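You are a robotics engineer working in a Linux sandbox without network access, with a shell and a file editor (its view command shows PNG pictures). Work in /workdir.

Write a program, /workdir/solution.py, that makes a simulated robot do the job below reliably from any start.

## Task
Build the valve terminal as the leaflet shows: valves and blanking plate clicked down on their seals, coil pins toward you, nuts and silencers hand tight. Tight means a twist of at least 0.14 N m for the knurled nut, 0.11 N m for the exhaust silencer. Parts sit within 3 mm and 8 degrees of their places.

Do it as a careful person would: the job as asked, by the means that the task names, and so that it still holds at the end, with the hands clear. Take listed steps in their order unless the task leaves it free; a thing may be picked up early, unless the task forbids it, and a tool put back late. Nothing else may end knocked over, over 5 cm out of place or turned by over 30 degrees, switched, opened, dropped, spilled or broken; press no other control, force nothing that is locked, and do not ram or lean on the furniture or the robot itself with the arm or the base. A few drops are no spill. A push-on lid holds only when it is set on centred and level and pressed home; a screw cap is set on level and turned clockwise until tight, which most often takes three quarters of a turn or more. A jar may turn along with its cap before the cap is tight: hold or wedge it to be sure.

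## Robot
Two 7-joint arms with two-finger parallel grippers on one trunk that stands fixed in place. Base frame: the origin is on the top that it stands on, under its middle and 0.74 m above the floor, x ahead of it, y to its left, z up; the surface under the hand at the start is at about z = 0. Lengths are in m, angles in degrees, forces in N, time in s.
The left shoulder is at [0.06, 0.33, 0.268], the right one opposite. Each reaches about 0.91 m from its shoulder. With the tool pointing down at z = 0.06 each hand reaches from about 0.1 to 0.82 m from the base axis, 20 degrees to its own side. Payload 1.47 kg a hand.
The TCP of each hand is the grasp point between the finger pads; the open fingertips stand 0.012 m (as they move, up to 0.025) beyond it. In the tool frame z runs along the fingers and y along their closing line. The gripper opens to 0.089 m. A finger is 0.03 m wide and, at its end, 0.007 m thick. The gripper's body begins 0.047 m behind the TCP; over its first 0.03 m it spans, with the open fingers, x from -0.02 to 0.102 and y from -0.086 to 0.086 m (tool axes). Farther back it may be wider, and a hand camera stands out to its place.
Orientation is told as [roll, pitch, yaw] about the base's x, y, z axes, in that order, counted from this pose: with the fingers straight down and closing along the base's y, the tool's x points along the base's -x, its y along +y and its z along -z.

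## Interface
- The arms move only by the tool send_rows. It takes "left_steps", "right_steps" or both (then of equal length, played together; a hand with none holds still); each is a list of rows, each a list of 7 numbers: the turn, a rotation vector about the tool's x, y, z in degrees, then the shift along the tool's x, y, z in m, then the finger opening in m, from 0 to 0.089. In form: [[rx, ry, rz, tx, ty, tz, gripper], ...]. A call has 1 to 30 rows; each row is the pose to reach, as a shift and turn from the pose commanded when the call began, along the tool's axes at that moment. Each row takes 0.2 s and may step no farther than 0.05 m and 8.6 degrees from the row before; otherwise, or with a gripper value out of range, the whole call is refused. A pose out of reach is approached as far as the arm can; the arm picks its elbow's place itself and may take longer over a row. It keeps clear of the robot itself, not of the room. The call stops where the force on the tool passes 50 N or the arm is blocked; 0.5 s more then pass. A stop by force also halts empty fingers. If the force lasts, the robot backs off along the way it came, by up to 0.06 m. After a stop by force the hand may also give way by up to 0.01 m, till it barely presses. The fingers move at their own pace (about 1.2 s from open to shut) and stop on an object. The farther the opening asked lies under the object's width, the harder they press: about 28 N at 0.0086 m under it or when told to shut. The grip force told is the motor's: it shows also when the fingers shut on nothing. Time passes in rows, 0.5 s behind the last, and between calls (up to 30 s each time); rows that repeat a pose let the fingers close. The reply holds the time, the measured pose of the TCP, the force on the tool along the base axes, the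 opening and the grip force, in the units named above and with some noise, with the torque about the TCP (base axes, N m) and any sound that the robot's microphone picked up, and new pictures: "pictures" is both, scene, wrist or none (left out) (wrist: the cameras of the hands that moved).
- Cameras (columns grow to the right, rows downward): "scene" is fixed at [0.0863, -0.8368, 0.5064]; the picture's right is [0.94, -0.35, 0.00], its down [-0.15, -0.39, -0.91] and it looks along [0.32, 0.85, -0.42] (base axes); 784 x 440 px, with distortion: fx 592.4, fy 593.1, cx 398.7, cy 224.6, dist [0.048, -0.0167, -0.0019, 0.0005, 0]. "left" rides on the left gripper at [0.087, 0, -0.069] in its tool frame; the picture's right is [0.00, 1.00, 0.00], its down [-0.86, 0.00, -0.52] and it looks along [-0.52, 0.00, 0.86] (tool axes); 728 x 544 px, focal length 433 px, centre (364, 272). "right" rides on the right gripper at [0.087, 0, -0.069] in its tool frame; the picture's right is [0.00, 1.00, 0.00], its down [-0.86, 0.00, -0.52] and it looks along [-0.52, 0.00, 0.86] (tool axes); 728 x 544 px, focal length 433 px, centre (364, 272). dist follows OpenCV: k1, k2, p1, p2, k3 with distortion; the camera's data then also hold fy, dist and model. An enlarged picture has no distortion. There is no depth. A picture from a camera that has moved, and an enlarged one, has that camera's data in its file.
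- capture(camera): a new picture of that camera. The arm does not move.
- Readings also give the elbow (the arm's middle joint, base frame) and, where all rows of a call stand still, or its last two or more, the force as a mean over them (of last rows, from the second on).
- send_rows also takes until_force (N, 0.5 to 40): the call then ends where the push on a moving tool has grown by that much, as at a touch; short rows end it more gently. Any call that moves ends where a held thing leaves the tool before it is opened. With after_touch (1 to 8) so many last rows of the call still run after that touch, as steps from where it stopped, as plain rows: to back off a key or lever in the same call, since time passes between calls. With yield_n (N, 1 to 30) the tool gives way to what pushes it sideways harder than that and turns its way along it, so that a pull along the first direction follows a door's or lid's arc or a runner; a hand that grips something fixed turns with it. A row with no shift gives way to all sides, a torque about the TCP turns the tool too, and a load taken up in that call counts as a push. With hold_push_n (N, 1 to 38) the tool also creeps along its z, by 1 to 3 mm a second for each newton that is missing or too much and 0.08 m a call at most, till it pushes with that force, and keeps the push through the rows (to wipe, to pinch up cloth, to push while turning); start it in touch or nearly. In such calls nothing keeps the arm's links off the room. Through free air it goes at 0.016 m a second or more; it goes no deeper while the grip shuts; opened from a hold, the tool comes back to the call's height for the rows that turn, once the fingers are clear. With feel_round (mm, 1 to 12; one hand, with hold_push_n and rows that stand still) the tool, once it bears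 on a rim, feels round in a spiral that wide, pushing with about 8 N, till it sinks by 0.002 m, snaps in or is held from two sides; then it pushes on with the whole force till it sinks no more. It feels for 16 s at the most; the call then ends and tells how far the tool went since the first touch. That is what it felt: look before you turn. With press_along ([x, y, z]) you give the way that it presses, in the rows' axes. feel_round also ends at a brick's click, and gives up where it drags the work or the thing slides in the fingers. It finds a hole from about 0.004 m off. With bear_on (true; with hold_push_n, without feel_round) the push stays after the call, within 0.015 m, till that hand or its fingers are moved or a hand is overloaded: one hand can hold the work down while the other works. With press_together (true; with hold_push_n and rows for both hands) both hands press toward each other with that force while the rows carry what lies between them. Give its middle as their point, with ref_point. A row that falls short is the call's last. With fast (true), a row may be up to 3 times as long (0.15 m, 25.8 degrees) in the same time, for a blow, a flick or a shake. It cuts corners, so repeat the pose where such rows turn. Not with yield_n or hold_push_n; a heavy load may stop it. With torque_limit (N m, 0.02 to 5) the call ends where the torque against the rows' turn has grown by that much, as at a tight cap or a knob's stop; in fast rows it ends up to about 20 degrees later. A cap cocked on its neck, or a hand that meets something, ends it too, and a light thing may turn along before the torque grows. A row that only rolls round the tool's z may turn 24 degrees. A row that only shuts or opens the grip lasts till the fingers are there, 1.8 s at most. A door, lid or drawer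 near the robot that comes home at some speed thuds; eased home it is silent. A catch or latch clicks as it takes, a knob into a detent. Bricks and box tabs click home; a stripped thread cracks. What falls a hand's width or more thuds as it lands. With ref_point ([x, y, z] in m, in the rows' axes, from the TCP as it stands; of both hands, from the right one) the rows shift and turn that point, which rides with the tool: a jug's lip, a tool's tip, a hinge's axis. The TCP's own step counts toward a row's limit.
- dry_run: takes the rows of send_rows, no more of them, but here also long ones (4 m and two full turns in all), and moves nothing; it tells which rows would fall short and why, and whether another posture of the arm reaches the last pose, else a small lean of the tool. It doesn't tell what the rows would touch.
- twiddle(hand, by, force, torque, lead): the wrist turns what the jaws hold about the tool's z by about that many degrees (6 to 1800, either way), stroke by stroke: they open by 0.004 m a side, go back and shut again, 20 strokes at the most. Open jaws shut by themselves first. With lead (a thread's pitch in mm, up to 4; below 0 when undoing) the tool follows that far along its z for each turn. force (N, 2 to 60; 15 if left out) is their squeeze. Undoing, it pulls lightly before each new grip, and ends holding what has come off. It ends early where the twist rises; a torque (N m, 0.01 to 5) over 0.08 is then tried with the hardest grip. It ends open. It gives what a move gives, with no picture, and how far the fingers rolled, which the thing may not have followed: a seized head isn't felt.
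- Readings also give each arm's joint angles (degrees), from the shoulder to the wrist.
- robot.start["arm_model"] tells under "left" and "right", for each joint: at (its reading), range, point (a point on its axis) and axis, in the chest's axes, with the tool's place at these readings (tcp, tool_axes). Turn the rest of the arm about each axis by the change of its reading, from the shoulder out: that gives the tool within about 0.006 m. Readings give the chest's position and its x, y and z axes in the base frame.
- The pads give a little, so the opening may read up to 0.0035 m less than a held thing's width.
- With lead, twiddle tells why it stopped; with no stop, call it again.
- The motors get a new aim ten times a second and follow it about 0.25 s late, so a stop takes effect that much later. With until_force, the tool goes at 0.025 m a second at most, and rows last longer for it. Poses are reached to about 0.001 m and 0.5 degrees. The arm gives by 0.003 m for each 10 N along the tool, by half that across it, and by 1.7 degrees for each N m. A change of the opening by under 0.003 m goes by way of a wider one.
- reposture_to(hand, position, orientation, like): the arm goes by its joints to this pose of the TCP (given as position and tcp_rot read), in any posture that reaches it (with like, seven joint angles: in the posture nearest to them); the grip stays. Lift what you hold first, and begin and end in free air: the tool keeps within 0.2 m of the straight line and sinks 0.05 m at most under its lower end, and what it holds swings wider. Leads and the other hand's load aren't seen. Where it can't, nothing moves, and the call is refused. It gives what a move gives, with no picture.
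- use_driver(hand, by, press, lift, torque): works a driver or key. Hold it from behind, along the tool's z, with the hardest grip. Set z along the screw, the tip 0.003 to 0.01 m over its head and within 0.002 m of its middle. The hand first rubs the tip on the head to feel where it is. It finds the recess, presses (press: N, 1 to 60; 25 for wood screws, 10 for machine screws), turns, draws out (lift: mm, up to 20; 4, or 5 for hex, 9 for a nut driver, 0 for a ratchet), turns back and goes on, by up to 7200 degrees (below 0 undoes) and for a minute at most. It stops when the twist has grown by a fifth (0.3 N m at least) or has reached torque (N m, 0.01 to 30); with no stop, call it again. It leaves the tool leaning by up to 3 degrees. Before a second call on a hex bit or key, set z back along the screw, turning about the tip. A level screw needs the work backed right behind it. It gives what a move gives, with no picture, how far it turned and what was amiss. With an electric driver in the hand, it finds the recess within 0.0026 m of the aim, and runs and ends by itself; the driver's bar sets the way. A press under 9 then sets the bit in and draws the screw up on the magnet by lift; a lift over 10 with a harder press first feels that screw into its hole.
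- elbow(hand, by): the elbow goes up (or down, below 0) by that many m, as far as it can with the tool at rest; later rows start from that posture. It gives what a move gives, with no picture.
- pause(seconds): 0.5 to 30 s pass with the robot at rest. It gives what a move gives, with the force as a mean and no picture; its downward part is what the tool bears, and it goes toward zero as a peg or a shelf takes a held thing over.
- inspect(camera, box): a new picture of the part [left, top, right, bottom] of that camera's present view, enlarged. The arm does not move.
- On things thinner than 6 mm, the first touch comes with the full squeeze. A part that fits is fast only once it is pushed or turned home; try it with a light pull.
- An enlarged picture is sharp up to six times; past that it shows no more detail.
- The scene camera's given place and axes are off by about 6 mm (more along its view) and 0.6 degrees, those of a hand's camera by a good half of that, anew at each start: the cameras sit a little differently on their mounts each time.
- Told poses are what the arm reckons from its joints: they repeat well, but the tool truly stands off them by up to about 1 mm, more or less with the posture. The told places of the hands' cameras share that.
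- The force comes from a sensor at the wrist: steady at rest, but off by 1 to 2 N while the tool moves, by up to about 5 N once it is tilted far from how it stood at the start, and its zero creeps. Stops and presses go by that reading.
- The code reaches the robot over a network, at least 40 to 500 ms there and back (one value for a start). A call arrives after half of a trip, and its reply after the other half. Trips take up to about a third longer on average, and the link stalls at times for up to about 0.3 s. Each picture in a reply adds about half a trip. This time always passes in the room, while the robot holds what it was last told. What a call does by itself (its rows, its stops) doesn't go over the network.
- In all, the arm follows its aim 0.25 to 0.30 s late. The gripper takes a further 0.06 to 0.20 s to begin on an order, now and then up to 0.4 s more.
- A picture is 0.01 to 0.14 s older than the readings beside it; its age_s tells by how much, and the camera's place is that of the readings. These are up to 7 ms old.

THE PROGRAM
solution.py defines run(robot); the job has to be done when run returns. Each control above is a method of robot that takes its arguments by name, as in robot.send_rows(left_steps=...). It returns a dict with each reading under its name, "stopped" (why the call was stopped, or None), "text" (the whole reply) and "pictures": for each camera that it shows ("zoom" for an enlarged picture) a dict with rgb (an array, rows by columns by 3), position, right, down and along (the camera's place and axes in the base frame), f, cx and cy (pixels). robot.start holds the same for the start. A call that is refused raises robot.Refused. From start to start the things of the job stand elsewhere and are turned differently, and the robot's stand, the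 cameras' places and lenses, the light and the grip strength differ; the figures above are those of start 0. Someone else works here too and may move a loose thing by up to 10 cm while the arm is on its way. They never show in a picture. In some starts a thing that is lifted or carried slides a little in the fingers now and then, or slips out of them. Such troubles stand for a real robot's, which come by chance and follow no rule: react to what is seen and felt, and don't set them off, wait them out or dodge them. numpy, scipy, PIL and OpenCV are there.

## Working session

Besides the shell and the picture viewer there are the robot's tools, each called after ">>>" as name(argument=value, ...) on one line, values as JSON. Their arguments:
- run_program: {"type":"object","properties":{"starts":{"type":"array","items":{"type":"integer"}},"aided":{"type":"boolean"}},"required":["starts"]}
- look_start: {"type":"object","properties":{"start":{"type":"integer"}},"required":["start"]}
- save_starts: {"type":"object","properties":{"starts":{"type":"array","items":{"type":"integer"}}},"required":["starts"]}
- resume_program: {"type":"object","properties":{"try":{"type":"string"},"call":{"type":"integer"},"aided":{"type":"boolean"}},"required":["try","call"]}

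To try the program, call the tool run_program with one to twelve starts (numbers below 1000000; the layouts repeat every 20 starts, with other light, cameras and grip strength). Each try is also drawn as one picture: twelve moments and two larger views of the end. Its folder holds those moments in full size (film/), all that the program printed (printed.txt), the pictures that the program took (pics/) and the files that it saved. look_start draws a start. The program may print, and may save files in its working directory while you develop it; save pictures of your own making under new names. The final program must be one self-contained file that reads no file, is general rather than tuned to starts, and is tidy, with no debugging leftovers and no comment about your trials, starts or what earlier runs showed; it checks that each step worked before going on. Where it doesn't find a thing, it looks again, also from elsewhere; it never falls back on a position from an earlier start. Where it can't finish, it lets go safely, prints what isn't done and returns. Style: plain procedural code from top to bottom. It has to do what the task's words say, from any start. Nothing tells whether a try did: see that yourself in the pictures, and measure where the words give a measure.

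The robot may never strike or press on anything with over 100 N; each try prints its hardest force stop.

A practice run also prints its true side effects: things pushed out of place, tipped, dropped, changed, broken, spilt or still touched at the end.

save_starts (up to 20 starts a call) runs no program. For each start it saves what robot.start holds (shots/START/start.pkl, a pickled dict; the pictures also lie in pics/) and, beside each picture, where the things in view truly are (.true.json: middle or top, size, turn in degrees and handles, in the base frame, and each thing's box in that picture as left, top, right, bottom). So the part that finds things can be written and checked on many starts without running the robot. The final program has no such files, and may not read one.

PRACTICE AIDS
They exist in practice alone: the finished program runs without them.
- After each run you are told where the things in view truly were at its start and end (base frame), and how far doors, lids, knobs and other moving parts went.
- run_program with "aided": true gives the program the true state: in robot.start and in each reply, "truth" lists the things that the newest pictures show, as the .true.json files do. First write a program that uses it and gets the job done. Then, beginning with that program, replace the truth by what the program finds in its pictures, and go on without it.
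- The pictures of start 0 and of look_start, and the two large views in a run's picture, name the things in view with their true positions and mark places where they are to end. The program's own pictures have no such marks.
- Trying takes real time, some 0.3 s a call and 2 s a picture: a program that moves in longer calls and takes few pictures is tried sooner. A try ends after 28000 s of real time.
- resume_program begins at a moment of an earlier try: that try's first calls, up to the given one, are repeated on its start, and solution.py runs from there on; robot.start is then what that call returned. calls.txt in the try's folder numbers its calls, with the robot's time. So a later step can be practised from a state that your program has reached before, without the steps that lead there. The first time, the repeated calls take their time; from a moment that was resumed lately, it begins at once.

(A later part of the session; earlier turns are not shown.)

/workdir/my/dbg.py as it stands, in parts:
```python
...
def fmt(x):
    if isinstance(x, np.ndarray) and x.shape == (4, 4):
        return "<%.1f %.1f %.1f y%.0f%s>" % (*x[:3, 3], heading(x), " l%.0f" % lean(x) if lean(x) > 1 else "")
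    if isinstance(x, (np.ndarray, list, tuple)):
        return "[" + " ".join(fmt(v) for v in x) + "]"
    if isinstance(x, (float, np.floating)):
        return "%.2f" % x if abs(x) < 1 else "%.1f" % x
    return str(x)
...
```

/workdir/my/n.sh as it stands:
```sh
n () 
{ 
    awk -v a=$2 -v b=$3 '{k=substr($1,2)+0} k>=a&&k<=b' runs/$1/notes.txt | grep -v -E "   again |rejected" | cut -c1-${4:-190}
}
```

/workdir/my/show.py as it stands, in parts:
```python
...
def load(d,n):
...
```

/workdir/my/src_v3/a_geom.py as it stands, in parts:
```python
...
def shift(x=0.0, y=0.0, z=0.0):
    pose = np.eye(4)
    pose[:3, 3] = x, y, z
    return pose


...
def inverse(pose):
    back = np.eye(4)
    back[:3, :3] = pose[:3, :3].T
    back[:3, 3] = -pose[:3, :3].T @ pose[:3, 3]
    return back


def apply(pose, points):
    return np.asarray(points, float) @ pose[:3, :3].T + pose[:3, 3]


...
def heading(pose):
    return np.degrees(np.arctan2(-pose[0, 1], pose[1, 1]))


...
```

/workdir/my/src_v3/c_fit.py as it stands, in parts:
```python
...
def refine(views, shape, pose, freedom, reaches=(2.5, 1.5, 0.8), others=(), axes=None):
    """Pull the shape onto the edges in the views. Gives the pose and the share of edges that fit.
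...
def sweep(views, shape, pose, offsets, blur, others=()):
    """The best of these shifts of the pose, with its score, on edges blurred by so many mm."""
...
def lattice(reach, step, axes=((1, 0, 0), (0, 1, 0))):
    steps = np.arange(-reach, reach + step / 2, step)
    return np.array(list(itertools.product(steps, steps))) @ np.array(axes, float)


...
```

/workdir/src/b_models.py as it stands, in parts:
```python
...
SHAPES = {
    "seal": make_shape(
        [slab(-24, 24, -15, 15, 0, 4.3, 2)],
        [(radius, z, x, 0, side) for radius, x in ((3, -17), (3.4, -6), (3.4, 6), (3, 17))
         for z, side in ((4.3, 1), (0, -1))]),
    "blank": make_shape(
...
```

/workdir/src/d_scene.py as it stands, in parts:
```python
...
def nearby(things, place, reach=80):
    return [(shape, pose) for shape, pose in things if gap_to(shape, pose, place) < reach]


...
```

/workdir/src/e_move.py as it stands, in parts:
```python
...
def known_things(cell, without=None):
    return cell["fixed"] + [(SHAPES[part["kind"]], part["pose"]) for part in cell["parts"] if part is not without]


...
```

View /workdir/my/t.png

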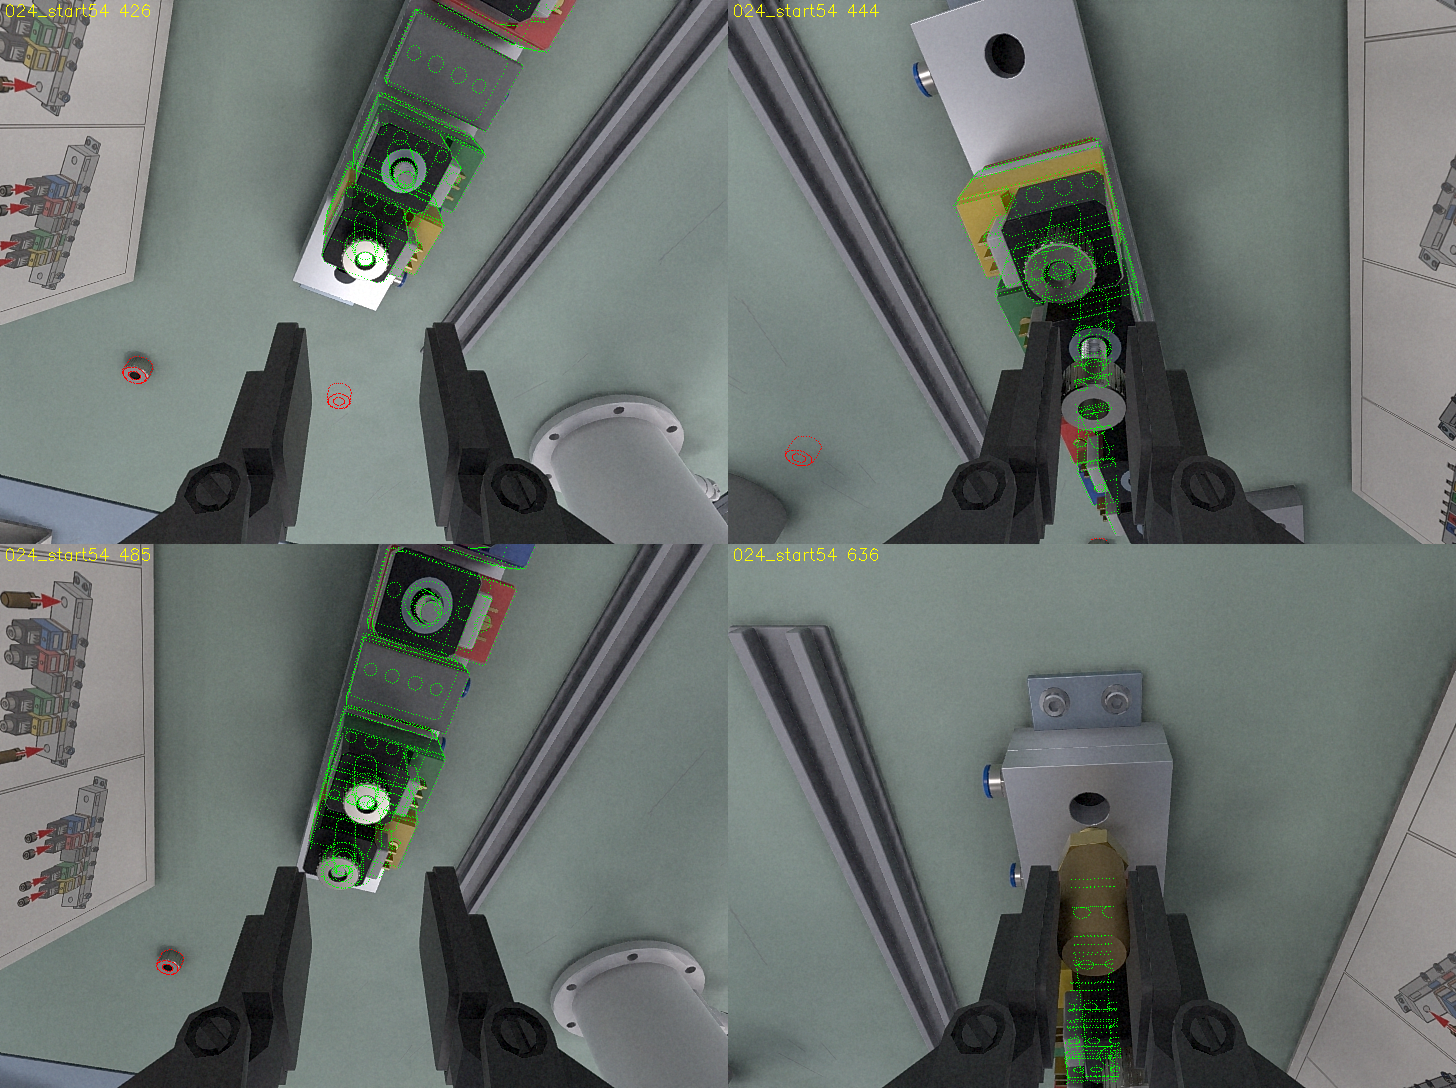

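```bash
cd /workdir; awk '($1>=626 && $1<=721)' runs/024_start54/trace.txt | cut -c1-150; ls runs/024_start54/v[67]*.pkl | sed 's/.*v//;s/.pkl//' | tr '\n' ' '; python3 my/show.py 024_start54 721 768 770 772
```

```text
627 1324.0 left <266.5 -179.9 70.7 y-147> [0.24 0.41 -0.08] w 19.7 26.9 F [-0.30 -0.30 -0.60] J [50, 28, 20, 109, -13, 45, 109] {'until_force': 9} []
628 1325.6 left <264.3 -179.1 129.6 y-147> [-0.41 0.57 0.41] w 19.7 26.8 F [-0.20 -0.10 -0.60] J [49, 22, 22, 107, -10, 53, 107] {} []
629 1330.2 left <338.1 243.4 110.9 y-92> [-1.5 0.89 -0.70] w 19.7 27.0 F [-0.40 -0.20 -0.70] J [17, -24, 0, 162, 0, 43, 105] {'fast': True} []
631 1332.3 left <339.8 242.0 95.7 y-92> [-1.6 0.90 -0.48] w 19.7 27.1 F [-0.10 0.30 -0.50] J [17, -21, 0, 162, 0, 39, 105] {} []
633 1334.0 left <342.2 240.0 93.7 y-93 l6> [-1.3 1.3 -1.2] w 19.7 27.0 F [-0.10 -0.20 -0.90] J [19, -21, -5, 163, 6, 37, 97] {} []
635 1335.4 left <341.5 239.8 95.0 y-93 l6> [-1.5 1.1 -0.02] w 19.7 27.1 F [0.00 -0.10 -0.80] J [19, -22, -5, 163, 6, 37, 97] {} []
637 1337.8 left <341.8 239.7 89.1 y-93 l6> [-1.2 0.95 11.9] w 19.7 27.1 F [-0.40 -0.20 0.20] J [20, -21, -5, 164, 7, 36, 97] {'until_force': 3.5} ["st
638 1355.1 left <344.0 242.0 88.9 y-93 l6> [2.2 2.3 -0.20] w 19.7 26.7 F [-1.9 0.20 4.5] J [18, -20, -4, 163, 7, 36, 95] {'hold_push_n': 4, 'feel_roun
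639 1357.9 left <344.6 241.9 99.7 y-93 l6> [0.60 -0.10 -1.2] w 19.7 27.3 F [-0.10 0.00 -0.80] J [18, -22, -3, 162, 7, 38, 96] {'until_force': 9} []
640 1360.1 left <339.7 240.9 108.6 y-92 l5> [0.42 -0.59 -1.5] w 19.7 26.6 F [-0.20 -0.10 -0.70] J [17, -25, -2, 163, 7, 41, 98] {'fast': True} []
642 1362.0 left <339.9 241.1 94.6 y-92 l5> [0.66 -0.62 -0.91] w 19.7 26.9 F [-0.10 -0.10 -0.70] J [17, -22, -2, 164, 7, 37, 97] {} []
644 1363.5 left <339.8 241.2 94.4 y-92 l5> [0.76 -0.14 -1.1] w 19.7 27.1 F [-0.10 -0.10 -0.70] J [17, -22, -2, 164, 7, 37, 97] {} []
646 1364.9 left <339.9 240.0 93.8 y-92 l5> [1.1 -0.87 -1.6] w 19.7 26.5 F [0.00 -0.30 -0.60] J [17, -22, -2, 164, 7, 37, 97] {} []
648 1366.3 left <339.9 240.1 93.8 y-92 l5> [1.3 -1.1 -1.7] w 19.7 27.4 F [0.10 -0.20 -0.70] J [17, -22, -2, 164, 7, 37, 97] {} []
650 1368.7 left <339.7 239.9 88.9 y-92 l5> [1.1 -1.3 10.1] w 19.7 27.1 F [-0.10 0.00 0.10] J [17, -21, -2, 164, 8, 36, 97] {'until_force': 3.5} ["stop
651 1386.1 left <341.0 242.5 88.7 y-93 l6> [1.3 2.6 -0.20] w 19.7 26.3 F [-2.0 2.3 4.6] J [16, -20, -1, 163, 8, 36, 95] {'hold_push_n': 4, 'feel_round
652 1388.9 left <342.3 242.0 100.1 y-93 l6> [1.3 -0.50 -0.60] w 19.7 27.2 F [-0.40 -0.10 -0.50] J [15, -22, -1, 163, 8, 39, 96] {'until_force': 9} []
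653 1391.1 left <340.2 239.8 108.8 y-91 l5> [1.0 -1.2 -1.4] w 19.7 27.2 F [-0.20 0.10 -0.50] J [15, -25, 0, 163, 8, 41, 97] {'fast': True} []
655 1393.0 left <340.1 241.3 94.0 y-92 l6> [1.4 -0.95 -1.3] w 19.7 27.1 F [-0.20 -0.20 -0.90] J [15, -22, 0, 163, 9, 38, 96] {} []
657 1394.5 left <340.1 241.3 94.1 y-92 l6> [1.5 -0.53 -1.3] w 19.7 26.3 F [0.00 -0.30 -0.50] J [15, -22, 0, 163, 9, 38, 96] {} []
659 1395.9 left <340.2 240.2 94.8 y-93 l6> [1.8 -1.2 -0.57] w 19.7 26.7 F [0.00 -0.20 -0.70] J [15, -22, 0, 163, 9, 38, 96] {} []
661 1398.3 left <340.2 240.5 88.7 y-93 l6> [1.8 -0.88 11.0] w 19.7 27.1 F [-0.40 0.40 -0.10] J [15, -20, 0, 164, 9, 37, 95] {'until_force': 3.5} ["sto
662 1415.7 left <341.3 242.8 88.4 y-94 l6> [1.1 2.3 -0.30] w 19.7 26.8 F [-2.7 1.2 5.2] J [14, -20, 0, 163, 10, 37, 93] {'hold_push_n': 4, 'feel_round
663 1418.5 left <342.8 242.3 99.4 y-93 l6> [1.5 -0.50 -1.0] w 19.7 26.5 F [-0.20 -0.10 -1.0] J [14, -22, 1, 162, 10, 39, 94] {'until_force': 9} []
664 1422.9 left <272.7 -106.6 84.8 y-153 l6> [7.9 -1.9 -1.9] w 19.7 27.1 F [0.00 -0.10 -0.60] J [37, 17, 26, 124, -2, 42, 91] {'fast': True} []
665 1424.5 left <272.8 -106.7 85.0 y-153 l6> [0.10 -0.10 0.20] w 26.4 0.2 F [-0.10 0.10 -0.10] J [37, 17, 26, 124, -2, 42, 91] {} []
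666 1425.8 left <274.2 -106.0 105.5 y-153 l6> [-0.30 -0.18 0.80] w 26.4 0.0 F [-0.10 -0.20 -0.20] J [37, 14, 26, 123, -1, 45, 90] {} []
667 1427.2 left <278.3 -104.3 150.2 y-153 l6> [-0.24 -0.23 0.71] w 26.4 0.1 F [-0.20 -0.10 -0.40] J [36, 10, 26, 120, 2, 52, 88] {} []
668 1429.0 left <292.5 -82.8 240.1 y-123> [0.25 0.37 0.10] w 88.8 0.0 F [-0.20 -0.30 -0.40] J [36, 0, 25, 114, 0, 65, 118] {'fast': True} []
670 1432.4 left <289.9 -126.7 240.0 y117> [0.12 -0.30 0.00] w 88.8 0.0 F [-0.20 0.20 -0.50] J [35, 9, 31, 106, -5, 67, 4] {'fast': True} []
672 1435.8 left <253.8 -102.1 240.5 y-3> [0.22 0.54 0.50] w 88.8 0.0 F [-0.20 -0.10 -0.20] J [30, 0, 36, 115, 0, 65, -117] {'fast': True} []
674 1438.2 left <244.9 -106.1 170.3 y-4> [-0.18 -0.21 0.30] w 88.8 0.0 F [-0.20 0.10 -0.50] J [31, 6, 37, 121, -4, 54, -114] {'fast': True} []
676 1441.6 left <281.4 -130.0 169.9 y116> [0.58 0.33 -0.10] w 88.8 0.0 F [-0.10 -0.10 -0.60] J [40, 12, 26, 113, -6, 56, 5] {'fast': True} []
678 1445.0 left <284.3 -87.2 170.6 y-124> [0.18 -0.04 0.60] w 88.8 0.0 F [-0.10 0.10 -0.30] J [45, 5, 17, 122, -2, 54, 118] {'fast': True} []
681 1448.0 left <269.9 -107.7 129.4 y-140> [-0.07 -0.06 0.21] w 33.6 0.9 F [-0.40 0.10 -0.30] J [46, 11, 19, 122, -5, 48, 108] {'fast': True} []
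683 1452.2 left <270.7 -107.8 58.8 y-140> [0.31 0.15 -0.38] w 29.5 0.0 F [-0.40 0.00 -0.50] J [50, 19, 15, 124, -7, 38, 109] {'until_force': 7} []
684 1454.2 left <270.6 -107.8 59.8 y-140> [0.21 0.15 0.62] w 19.2 24.8 F [-0.20 0.20 -0.40] J [50, 18, 15, 124, -7, 38, 109] {} []
686 1457.4 left <270.5 -107.8 71.1 y-140> [0.11 0.15 -0.08] w 19.2 24.8 F [-0.20 -0.10 -1.0] J [50, 17, 15, 124, -7, 40, 109] {'until_force': 9} []
687 1459.0 left <269.7 -107.6 129.6 y-140> [-0.27 0.04 0.41] w 19.2 25.9 F [0.10 0.00 -1.2] J [49, 10, 16, 122, -4, 48, 107] {} []
688 1463.2 left <339.1 242.5 112.8 y-92> [-0.63 0.59 0.59] w 19.2 24.8 F [-0.10 -0.10 -0.50] J [22, -25, -5, 161, -3, 44, 107] {'fast': True} []
690 1465.0 left <340.7 243.6 97.9 y-93> [-0.24 0.05 0.54] w 19.2 25.5 F [0.20 -0.10 -0.80] J [22, -22, -5, 162, -3, 39, 107] {} []
692 1466.5 left <340.4 243.7 97.8 y-93> [-0.07 0.04 0.46] w 19.2 24.4 F [-0.20 -0.20 -0.90] J [22, -22, -5, 162, -3, 40, 107] {} []
694 1467.9 left <339.7 243.3 98.0 y-93> [-0.34 -0.47 0.68] w 19.2 25.0 F [-0.20 -0.10 -0.70] J [22, -22, -5, 163, -3, 40, 107] {} []
696 1469.3 left <339.7 243.4 98.0 y-93> [-0.63 -0.58 0.64] w 19.2 25.1 F [-0.20 -0.10 -0.90] J [22, -22, -5, 163, -3, 40, 107] {} []
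698 1472.1 left <340.3 243.9 89.9 y-93> [-0.03 -0.08 9.6] w 19.2 25.3 F [-0.10 -0.10 0.00] J [22, -21, -5, 163, -3, 38, 107] {'until_force': 3.5} ["st
699 1475.5 left <340.4 242.9 84.3 y-92> [0.10 -1.0 -5.6] w 19.2 25.0 F [0.10 -0.10 0.10] J [22, -19, -5, 163, -3, 36, 107] {'hold_push_n': 4, 'feel_ro
700 1482.5 left <339.6 241.1 83.6 y52> [0.03 2.3 -0.71] w 19.2 24.9 F [1.0 6.0 0.60] J [53, -23, -39, 162, -24, 39, -93] {'hold_push_n': 3, 'torque_li
701 1486.5 left <340.6 240.2 76.3 y-108> [-0.32 -0.31 -1.2] w 24.5 0.0 F [0.10 0.40 -0.20] J [20, -17, -2, 163, -1, 34, 90] {'fast': True} []
702 1488.0 left <339.6 240.4 77.1 y-108> [-1.3 -0.11 -0.36] w 19.7 9.7 F [-3.1 -0.50 0.80] J [20, -18, -2, 163, -1, 34, 90] {} []
703 1491.2 left <340.5 242.4 76.1 y73> [-0.42 1.9 -0.74] w 19.2 9.3 F [-1.4 5.9 0.50] J [49, -20, -35, 162, -20, 36, -76] {'fast': True, 'torque_limit
704 1494.8 left <340.8 240.3 76.7 y-108> [-0.12 -0.21 -0.76] w 24.7 0.1 F [-0.10 -0.10 -0.90] J [20, -17, -2, 163, -1, 34, 91] {'fast': True} []
705 1496.4 left <339.7 240.3 76.4 y-108> [-1.2 -0.21 -1.1] w 19.2 8.7 F [-2.9 0.60 0.00] J [20, -17, -2, 163, -1, 34, 91] {} []
706 1499.6 left <340.4 241.3 75.8 y73> [-0.52 0.79 -1.0] w 19.2 8.2 F [-0.90 5.3 -0.60] J [48, -20, -33, 163, -19, 36, -76] {'fast': True, 'torque_lim
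707 1503.2 left <340.9 240.1 76.7 y-108> [-0.02 -0.41 -0.76] w 24.7 0.2 F [-0.20 0.00 -0.80] J [18, -17, -1, 163, 0, 34, 91] {'fast': True} []
708 1505.3 left <339.8 240.7 76.2 y-108> [-1.1 0.19 -1.3] w 19.2 10.9 F [-2.7 -0.80 -0.60] J [18, -17, -1, 163, 0, 34, 90] {} []
709 1508.1 left <340.3 242.6 75.3 y73> [-0.62 2.1 -1.5] w 19.2 10.5 F [-1.1 5.1 -0.40] J [46, -20, -32, 163, -18, 36, -77] {'fast': True, 'torque_limi
710 1511.7 left <340.3 240.5 76.3 y-108> [-0.62 -0.01 -1.2] w 24.5 0.0 F [-0.40 -0.20 -0.50] J [18, -17, 0, 163, 0, 34, 90] {'fast': True} []
711 1513.3 left <339.9 240.6 76.1 y-108> [-1.0 0.09 -1.4] w 19.7 9.0 F [-2.5 0.50 -0.50] J [18, -17, 0, 163, 0, 34, 90] {} []
712 1516.0 left <340.6 242.6 75.5 y73> [-0.32 2.1 -1.3] w 19.2 8.5 F [-0.80 5.6 -0.30] J [45, -20, -31, 163, -17, 36, -78] {'fast': True, 'torque_limi
713 1519.6 left <340.7 240.4 77.5 y-107> [-0.22 -0.11 0.04] w 24.7 0.1 F [-0.40 0.00 -0.30] J [17, -18, 1, 163, 1, 34, 90] {'fast': True} []
714 1521.0 left <339.8 240.6 76.5 y-108> [-1.1 0.09 -0.96] w 19.2 10.5 F [-2.7 -0.90 -0.30] J [17, -17, 1, 163, 1, 34, 89] {} []
715 1524.0 left <340.3 241.8 76.3 y117> [-0.62 1.3 -0.54] w 19.7 11.1 F [-2.0 -1.8 -0.10] J [38, -19, -22, 163, -12, 35, -37] {'fast': True, 'torque_l
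716 1525.4 left <341.3 240.4 77.7 y125> [0.38 -0.11 0.24] w 24.7 0.0 F [-0.40 -0.30 -0.20] J [36, -18, -20, 163, -11, 35, -29] {'fast': True} []
718 1539.4 left <340.6 240.2 77.1 y108> [0.00 0.00 -0.10] w 31.9 0.0 F [-0.10 0.20 -0.40] J [38, -19, -23, 163, -13, 35, -44] {} []
719 1540.8 left <340.2 240.5 97.1 y108> [-0.43 0.40 -0.10] w 31.9 0.2 F [-0.10 -0.10 -0.40] J [38, -23, -22, 162, -13, 40, -44] {} []
720 1542.2 left <340.8 240.4 142.1 y108> [0.09 0.52 -0.10] w 31.9 0.1 F [0.10 -0.20 -0.40] J [37, -30, -20, 158, -13, 51, -44] {} []
604 607 610 614 616 623 626 630 632 634 636 641 643 645 647 649 654 656 658 660 669 671 673 675 677 679 682 685 689 691 693 695 697 721 726 729 733 735 737 739 766 768 770 772 774 776 778 
```

View /workdir/my/t.png

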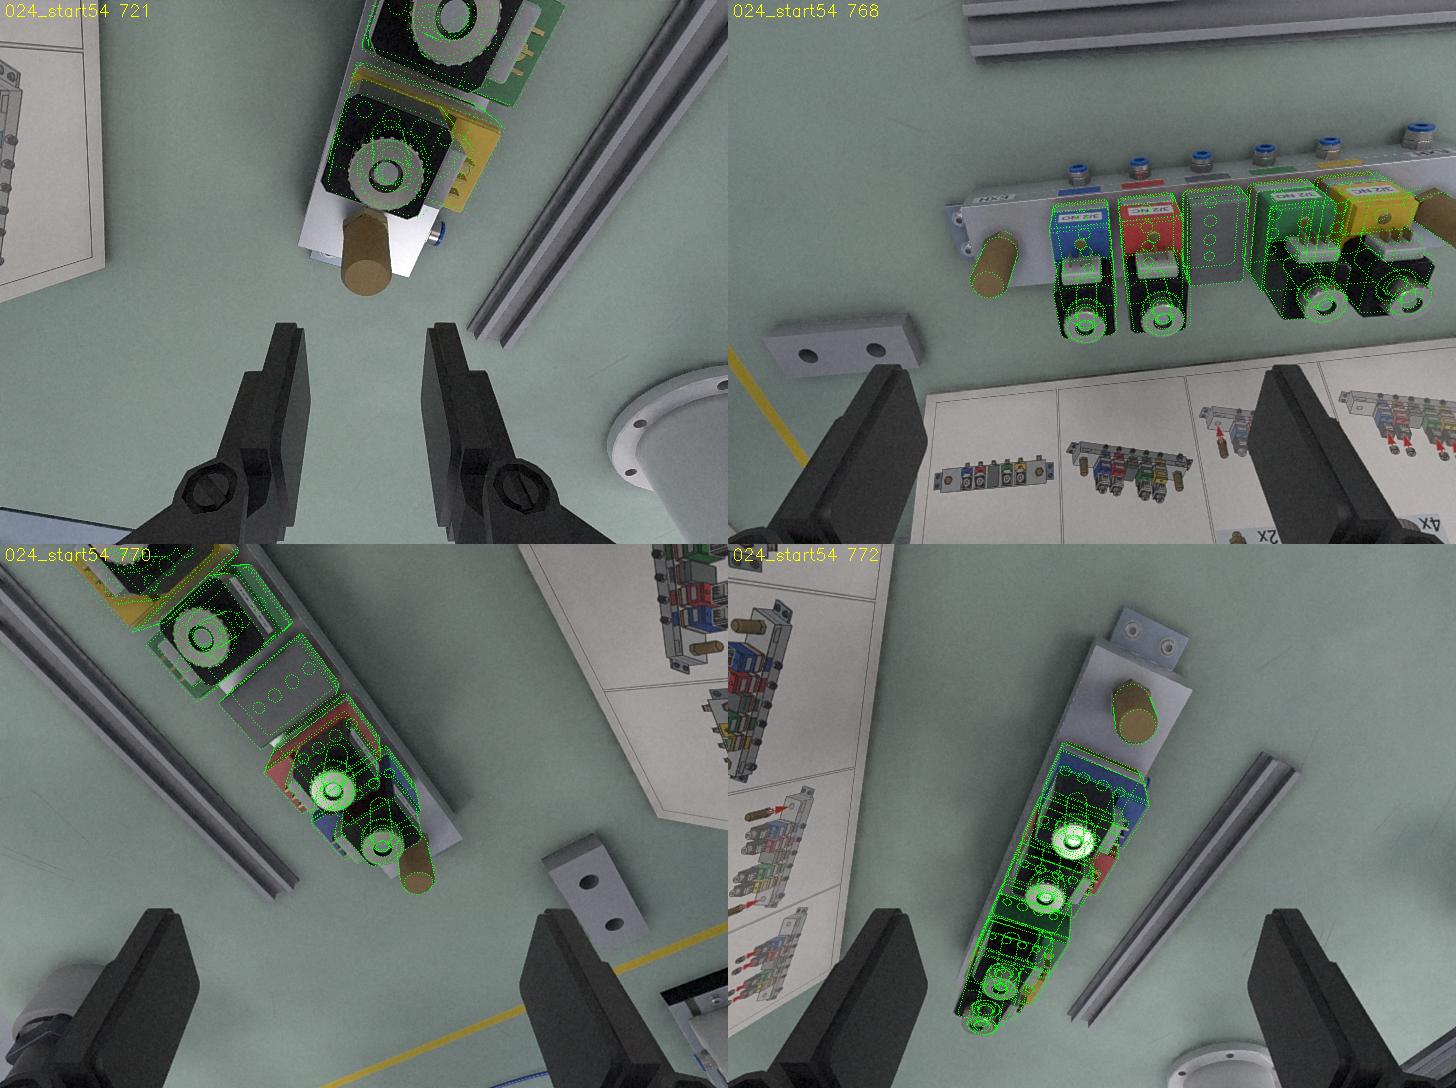

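```bash
cd /workdir; . my/n.sh; grep -E "=====|marks|sits|lowered|heard|felt" runs/024_start54/notes.txt | sed -n '/== 6 /,/== 16/p' | cut -c1-110; cat > my/t13.py <<'E'
__name__='x'
exec(open('/workdir/my/show.py').read())
def joined(things):
    edges=np.vstack([np.c_[apply(p,s["edges"][:,:3]),(s["edges"][:,3:12].reshape(-1,3)@p[:3,:3].T).reshape(-1,9),s["edges"][:,12]] for s,p in things])
    return {"edges":edges,"corners":np.vstack([apply(p,s["corners"]) for s,p in things]),"planes":[pl@inverse(p) for s,p in things for pl in s["planes"]]}
STACK=joined([(SHAPES['valve'],np.eye(4)),(SHAPES['nut'],shift(9,0,56.9))])
for d in sys.argv[1:]:
    d='runs/'+d;N=sorted(int(os.path.basename(f)[1:-4]) for f in glob.glob(f'{d}/v*.pkl'))[-6:]
    V=[load(d,n) for n in N];c=V[0]['cell']
    out=[]
    for p in sorted([p for p in c['parts'] if p['kind']=='nut'],key=lambda p:-p['pose'][1,3]):
        o=nearby(known_things(c,p),p['pose'][:3,3])
        _,P=sweep(V,SHAPES['nut'],p['pose'],np.vstack([lattice(5,.5)+(0,0,z) for z in (-1,0,1,2,3)]),.6,o)
        P,s=refine(V,SHAPES['nut'],P,np.array([3,3,3,1,1,0]),(1.5,1,.7),o)
        out.append(fmt((P-p['pose'])[:3,3])+'%.2f'%s)
    print(d,*out)
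E
python3 my/t13.py 024_start{43,44,47,48,50,54,56,58}
```

```text
#183 ===== 6 valve yellow t 350.6 real 441
#196 lowered [1.2 0.11 1.2] [0.40 0.20 -0.40]
#211 marks 0.96 [-0.49 0.69 0.08]
#213 marks 0.96 [-0.61 0.50 0.15]
#220    > heard: snap
#220 lowered [0.60 -0.41 1.1] [1.6 -0.40 -5.7]
#224 marks 0.97 [-0.66 0.67 -0.05]
#224 sits 0.89 1.0 [0.31 0.40 -0.16] [-1.1 -0.16 -0.19] 
#224 ===== 7 valve green t 428.8 real 538
#234 marks 0.92 [-0.44 0.09 -0.06]
#236 marks 0.90 [-0.27 0.12 -0.16]
#243 lowered [0.15 -0.74 3.6] [-0.30 0.30 0.40]
#244    > the left tool went since the first touch: [0.0, 0.0003, -0.0032] | heard: snap | stopped in row 3 (l
#244 felt [-0.04 -0.40 0.42]
#248 marks 0.76 [-0.30 0.30 0.29]
#248 sits 0.91 1.0 [-0.10 -0.17 -0.54] [-0.48 0.18 1.9] 
#248 ===== 8 valve red t 465.0 real 595
#258 marks 0.99 [-0.07 -0.08 0.21]
#260 marks 0.97 [-0.27 0.08 0.21]
#261 lowered [0.25 -0.75 1.9] [1.8 -1.5 -5.9]
#262    > the left tool went since the first touch: [0.0001, -0.0001, -0.0013] | heard: snap | stopped in row 
#262 felt [0.15 -0.65 -0.09]
#266 marks 0.93 [-0.16 -0.00 0.34]
#266 sits 0.92 1.0 [-0.10 -0.01 -0.43] [-0.35 -0.00 -0.01] 
#266 ===== 9 valve blue t 499.3 real 647
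#276 marks 0.97 [-0.08 0.04 -0.09]
#278 marks 0.96 [-0.15 0.31 -0.07]
#279 lowered [-0.11 -1.5 5.5] [-0.70 0.10 -0.30]
#280    > the left tool went since the first touch: [0.0002, 0.0007, -0.0051] | heard: snap | stopped in row 3
#280 felt [-0.15 -0.50 0.54]
#284 marks 0.89 [-0.17 0.07 0.03]
#284 sits 0.91 1.0 [-0.01 0.04 -0.21] [-0.32 0.07 0.17] 
#284 ===== 10 coil black t 533.3 real 702
#300 marks 0.88 [-1.7 -0.27 0.13]
#302 marks 0.88 [-1.3 -0.15 0.08]
#303 lowered [0.73 -0.49 0.78] [-0.40 0.10 -0.90]
#307 marks 0.88 [-0.89 -0.64 -0.04]
#307 sits 0.95 1.0 [0.55 0.16 0.06] [0.33 0.26 0.39] 
#307 ===== 11 coil black t 574.7 real 759
#317 marks 0.83 [-0.86 -0.11 0.03]
#319 marks 0.82 [-0.57 0.03 0.00]
#320 lowered [0.39 -1.0 1.1] [-0.80 0.50 -1.3]
#324 marks 0.77 [-0.72 -0.03 -0.06]
#324 sits 0.95 1.0 [0.43 -0.16 -0.01] [0.50 0.13 0.81] 
#324 ===== 12 coil black t 603.1 real 805
#334 marks 0.91 [-0.50 -0.58 0.08]
#336 marks 0.87 [-0.36 -0.84 0.05]
#337 lowered [0.22 -0.68 0.02] [-0.50 0.30 0.50]
#341 marks 0.85 [-0.32 -0.56 -0.04]
#341 sits 0.94 1.0 [0.11 -0.61 -0.15] [-0.21 0.43 -0.07] 
#341 ===== 13 coil black t 635.5 real 858
#352 marks 0.84 [-0.50 -0.91 -0.04]
#354 marks 0.84 [-0.98 -0.77 -0.04]
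#357 lowered [0.75 -0.36 -2.2] [0.80 0.50 -1.0]
#361 marks 0.87 [-0.01 -0.58 0.02]
#361 sits 0.89 1.0 [-0.53 0.21 -0.24] [-0.15 0.93 0.97] 
#361 ===== 14 nut grey t 672.6 real 921
#379 marks 0.80 [0.27 -1.2 0.22]
#381 marks 0.76 [0.18 -0.90 0.04]
#386 lowered [0.35 -0.31 8.4] [0.90 0.10 -0.30]
#426 marks 0.76 [0.12 0.58 -0.18]
#426 sits 0.74 1.0 [-0.17 -0.62 0.10] [1.4 0.97 -0.00] 
#426 ===== 15 nut grey t 828.9 real 1183
#436 marks 0.82 [0.04 -0.77 -0.01]
#438 marks 0.77 [-0.08 -0.46 -0.01]
#445 lowered [0.62 -0.54 7.7] [0.20 -0.10 0.40]
#485 marks 0.76 [-0.24 0.09 0.01]
#485 sits 0.89 1.0 [-0.22 -0.11 0.15] [2.1 0.78 0.00] 
#485 ===== 16 nut grey t 969.2 real 1420
runs/024_start43 [-0.49 -1.00 0.96]0.69 [0.05 -0.90 1.1]0.70 [-0.26 -0.95 0.99]0.64 [0.20 -0.99 1.0]0.65
runs/024_start44 [-0.72 0.06 0.03]0.52 [0.05 0.05 0.22]0.48 [-1.4 -0.42 0.36]0.44 [0.31 -0.30 -0.02]0.52
runs/024_start47 [0.51 0.20 0.63]0.72 [0.26 -0.23 0.73]0.67 [-0.07 -0.19 0.96]0.63 [0.35 -0.29 0.63]0.65
runs/024_start48 [0.44 -0.17 0.17]0.76 [0.41 -0.08 0.66]0.65 [1.3 -0.45 0.88]0.73 [1.3 -0.32 0.58]0.71
runs/024_start50 [0.63 -0.82 0.70]0.57 [0.57 -0.78 0.92]0.53 [-0.46 -0.71 1.2]0.52 [0.44 -0.88 0.34]0.55
runs/024_start54 [2.6 0.68 0.70]0.61 [0.46 -0.22 0.42]0.58 [0.20 -0.91 0.68]0.65 [0.16 -0.46 0.23]0.65
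runs/024_start56 [-0.46 0.09 0.28]0.69 [-0.27 0.30 0.69]0.64 [-0.34 0.08 0.71]0.62 [-0.39 0.18 0.47]0.66
runs/024_start58 [5.5 -0.20 1.2]0.57 [-0.26 0.18 0.24]0.55 [0.02 -0.20 0.33]0.54 [-0.39 -0.18 0.16]0.60
```

```bash
cd /workdir; cat > my/t14.py <<'E'
__name__='x'
exec(open('/workdir/my/show.py').read())
d='runs/'+sys.argv[1];N=[n for n in sorted(int(os.path.basename(f)[1:-4]) for f in glob.glob(f'{d}/v*.pkl')) if n>=int(sys.argv[2])]
for n in N:
    v=load(d,n);c=v['cell'];out=[]
    for p in sorted([p for p in c['parts'] if p['kind']=='coil' and p['mounted']],key=lambda p:-p['pose'][1,3])[:2]+sorted([p for p in c['parts'] if p['kind']=='nut' and p['mounted']],key=lambda p:-p['pose'][1,3])[:2]:
        o=nearby(known_things(c,p),p['pose'][:3,3]);S=SHAPES[p['kind']]
        _,P=sweep([v],S,p['pose'],lattice(5,.5),.6,o)
        P,s=refine([v],S,P,np.array([3,3,.1,.1,.1,2*(p['kind']=='coil')]),(1.5,1,.7),o)
        if s: out.append(p['kind']+fmt((P-p['pose'])[:2,3])+'y%.1f %.2f'%(heading(P),s))
    if out: print(n,v['hand'],*out)
E
python3 my/t14.py 024_start54 379
```

```text
379 left coil[0.40 -1.6]y-0.2 0.91 coil[-5.6 -6.7]y-0.3 0.49
381 left coil[0.49 -1.4]y-0.3 0.89 coil[0.40 -0.61]y0.4 0.57
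383 left coil[0.23 -1.4]y0.1 0.88 coil[-0.10 -0.88]y-0.2 0.51
385 left coil[0.43 -1.4]y0.4 0.86 coil[0.43 -0.89]y0.3 0.56
426 left coil[0.28 0.70]y-0.8 0.66 coil[0.03 0.01]y0.1 0.97
436 left coil[0.47 -0.84]y-0.7 0.95 coil[0.12 -0.84]y0.7 0.96 nut[0.21 -0.86]y-40.5 0.87
438 left coil[0.44 -0.65]y-0.7 0.96 coil[0.06 -0.58]y0.3 0.79 nut[0.13 -0.63]y-40.5 0.91
440 left coil[0.44 -0.71]y-0.7 0.97 coil[0.10 -0.61]y0.4 0.80 nut[0.08 -0.74]y-40.5 0.91
442 left coil[0.44 -0.69]y-0.6 0.97 coil[0.10 -0.61]y0.4 0.78 nut[0.10 -0.73]y-40.5 0.93
444 left coil[0.50 -0.65]y-0.6 0.97 coil[0.20 -0.60]y0.1 0.78 nut[0.19 -0.69]y-40.5 0.89
485 left coil[1.4 1.7]y-0.9 0.67 coil[-0.27 -0.31]y-2.3 0.72 nut[1.6 1.0]y-40.5 0.71
495 left coil[1.5 0.28]y-1.2 0.93 coil[-0.30 -0.70]y-2.4 0.99 nut[-5.2 -5.2]y-40.5 0.51 nut[-0.41 -0.47]y74.8 0.77
497 left coil[1.4 0.27]y-1.3 0.94 coil[-0.39 -0.79]y-2.4 1.00 nut[-5.0 -5.2]y-40.5 0.71 nut[-0.55 -0.49]y74.8 0.79
543 left coil[-0.38 0.28]y-1.5 0.78 nut[-5.0 -5.5]y74.8 0.09
553 left coil[-0.56 -0.99]y-2.3 0.94 nut[-6.1 -5.4]y74.8 0.57
555 left coil[-0.60 -0.74]y-2.0 0.96 nut[-5.1 -5.3]y74.8 0.61
630 left coil[1.6 -3.4]y-0.1 0.70 coil[-0.14 -2.6]y-0.9 0.97 nut[1.5 -1.7]y-40.5 0.93
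632 left coil[1.5 -2.4]y-0.6 0.84
634 left coil[1.6 -4.5]y-0.4 0.75
636 left coil[1.3 -4.9]y-0.1 0.75
641 left coil[2.2 -4.3]y-1.0 0.67 coil[0.09 -3.1]y-1.5 0.98 nut[1.8 -2.0]y-40.5 0.75
643 left coil[1.6 -4.5]y-0.4 0.83
645 left coil[1.5 -4.3]y-0.4 0.84
647 left coil[1.6 -4.5]y-1.0 0.84
649 left coil[1.6 -4.5]y-0.7 0.86
654 left coil[1.6 -4.2]y-0.7 0.62 coil[-0.54 -3.4]y-1.2 0.95 nut[1.6 -2.9]y-40.5 0.81
656 left coil[1.5 -4.6]y-0.4 0.84
658 left coil[1.5 -4.8]y-0.8 0.80
660 left coil[1.7 -4.5]y-0.7 0.86
689 left coil[1.6 -3.2]y-0.3 0.69 coil[-0.47 -2.8]y-1.0 0.95 nut[1.3 -1.2]y-40.5 0.86
691 left coil[1.8 -2.7]y-0.1 0.85
693 left coil[1.9 -2.4]y-0.1 0.87
695 left coil[1.6 -2.8]y0.0 0.88
697 left coil[1.6 -2.8]y0.1 0.84
721 left coil[1.4 0.66]y-1.7 0.90 coil[-0.38 -0.65]y-2.3 1.00 nut[1.7 1.2]y-40.5 0.81 nut[-0.72 0.29]y74.8 0.85
768 right coil[3.5 1.4]y-2.7 0.69 coil[0.66 -0.33]y-2.8 0.81 nut[3.6 1.4]y-40.5 0.75 nut[0.78 -0.06]y74.8 0.66
770 right coil[1.7 0.82]y-1.5 0.93 coil[0.12 -0.39]y-2.4 0.96 nut[1.8 0.54]y-40.5 0.76 nut[-0.01 0.02]y74.8 0.65
772 right coil[2.5 1.4]y-0.4 0.51 coil[0.75 0.03]y-2.8 0.77 nut[2.8 1.7]y-40.5 0.65 nut[0.73 0.45]y74.8 0.72
774 right coil[2.9 1.1]y-0.7 0.73 coil[0.88 -0.66]y-2.3 0.95 nut[3.0 0.92]y-40.5 0.65 nut[0.79 0.02]y74.8 0.66
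776 right coil[2.1 -0.52]y-0.7 0.77 coil[0.03 -1.0]y-1.6 0.80 nut[1.7 -0.37]y-40.5 0.59 nut[-0.36 -1.0]y74.8 0.58
778 right coil[2.9 0.29]y-0.2 0.81 coil[0.15 -0.80]y-1.9 0.75 nut[2.8 0.22]y-40.5 0.59 nut[0.02 -0.79]y74.8 0.64
```

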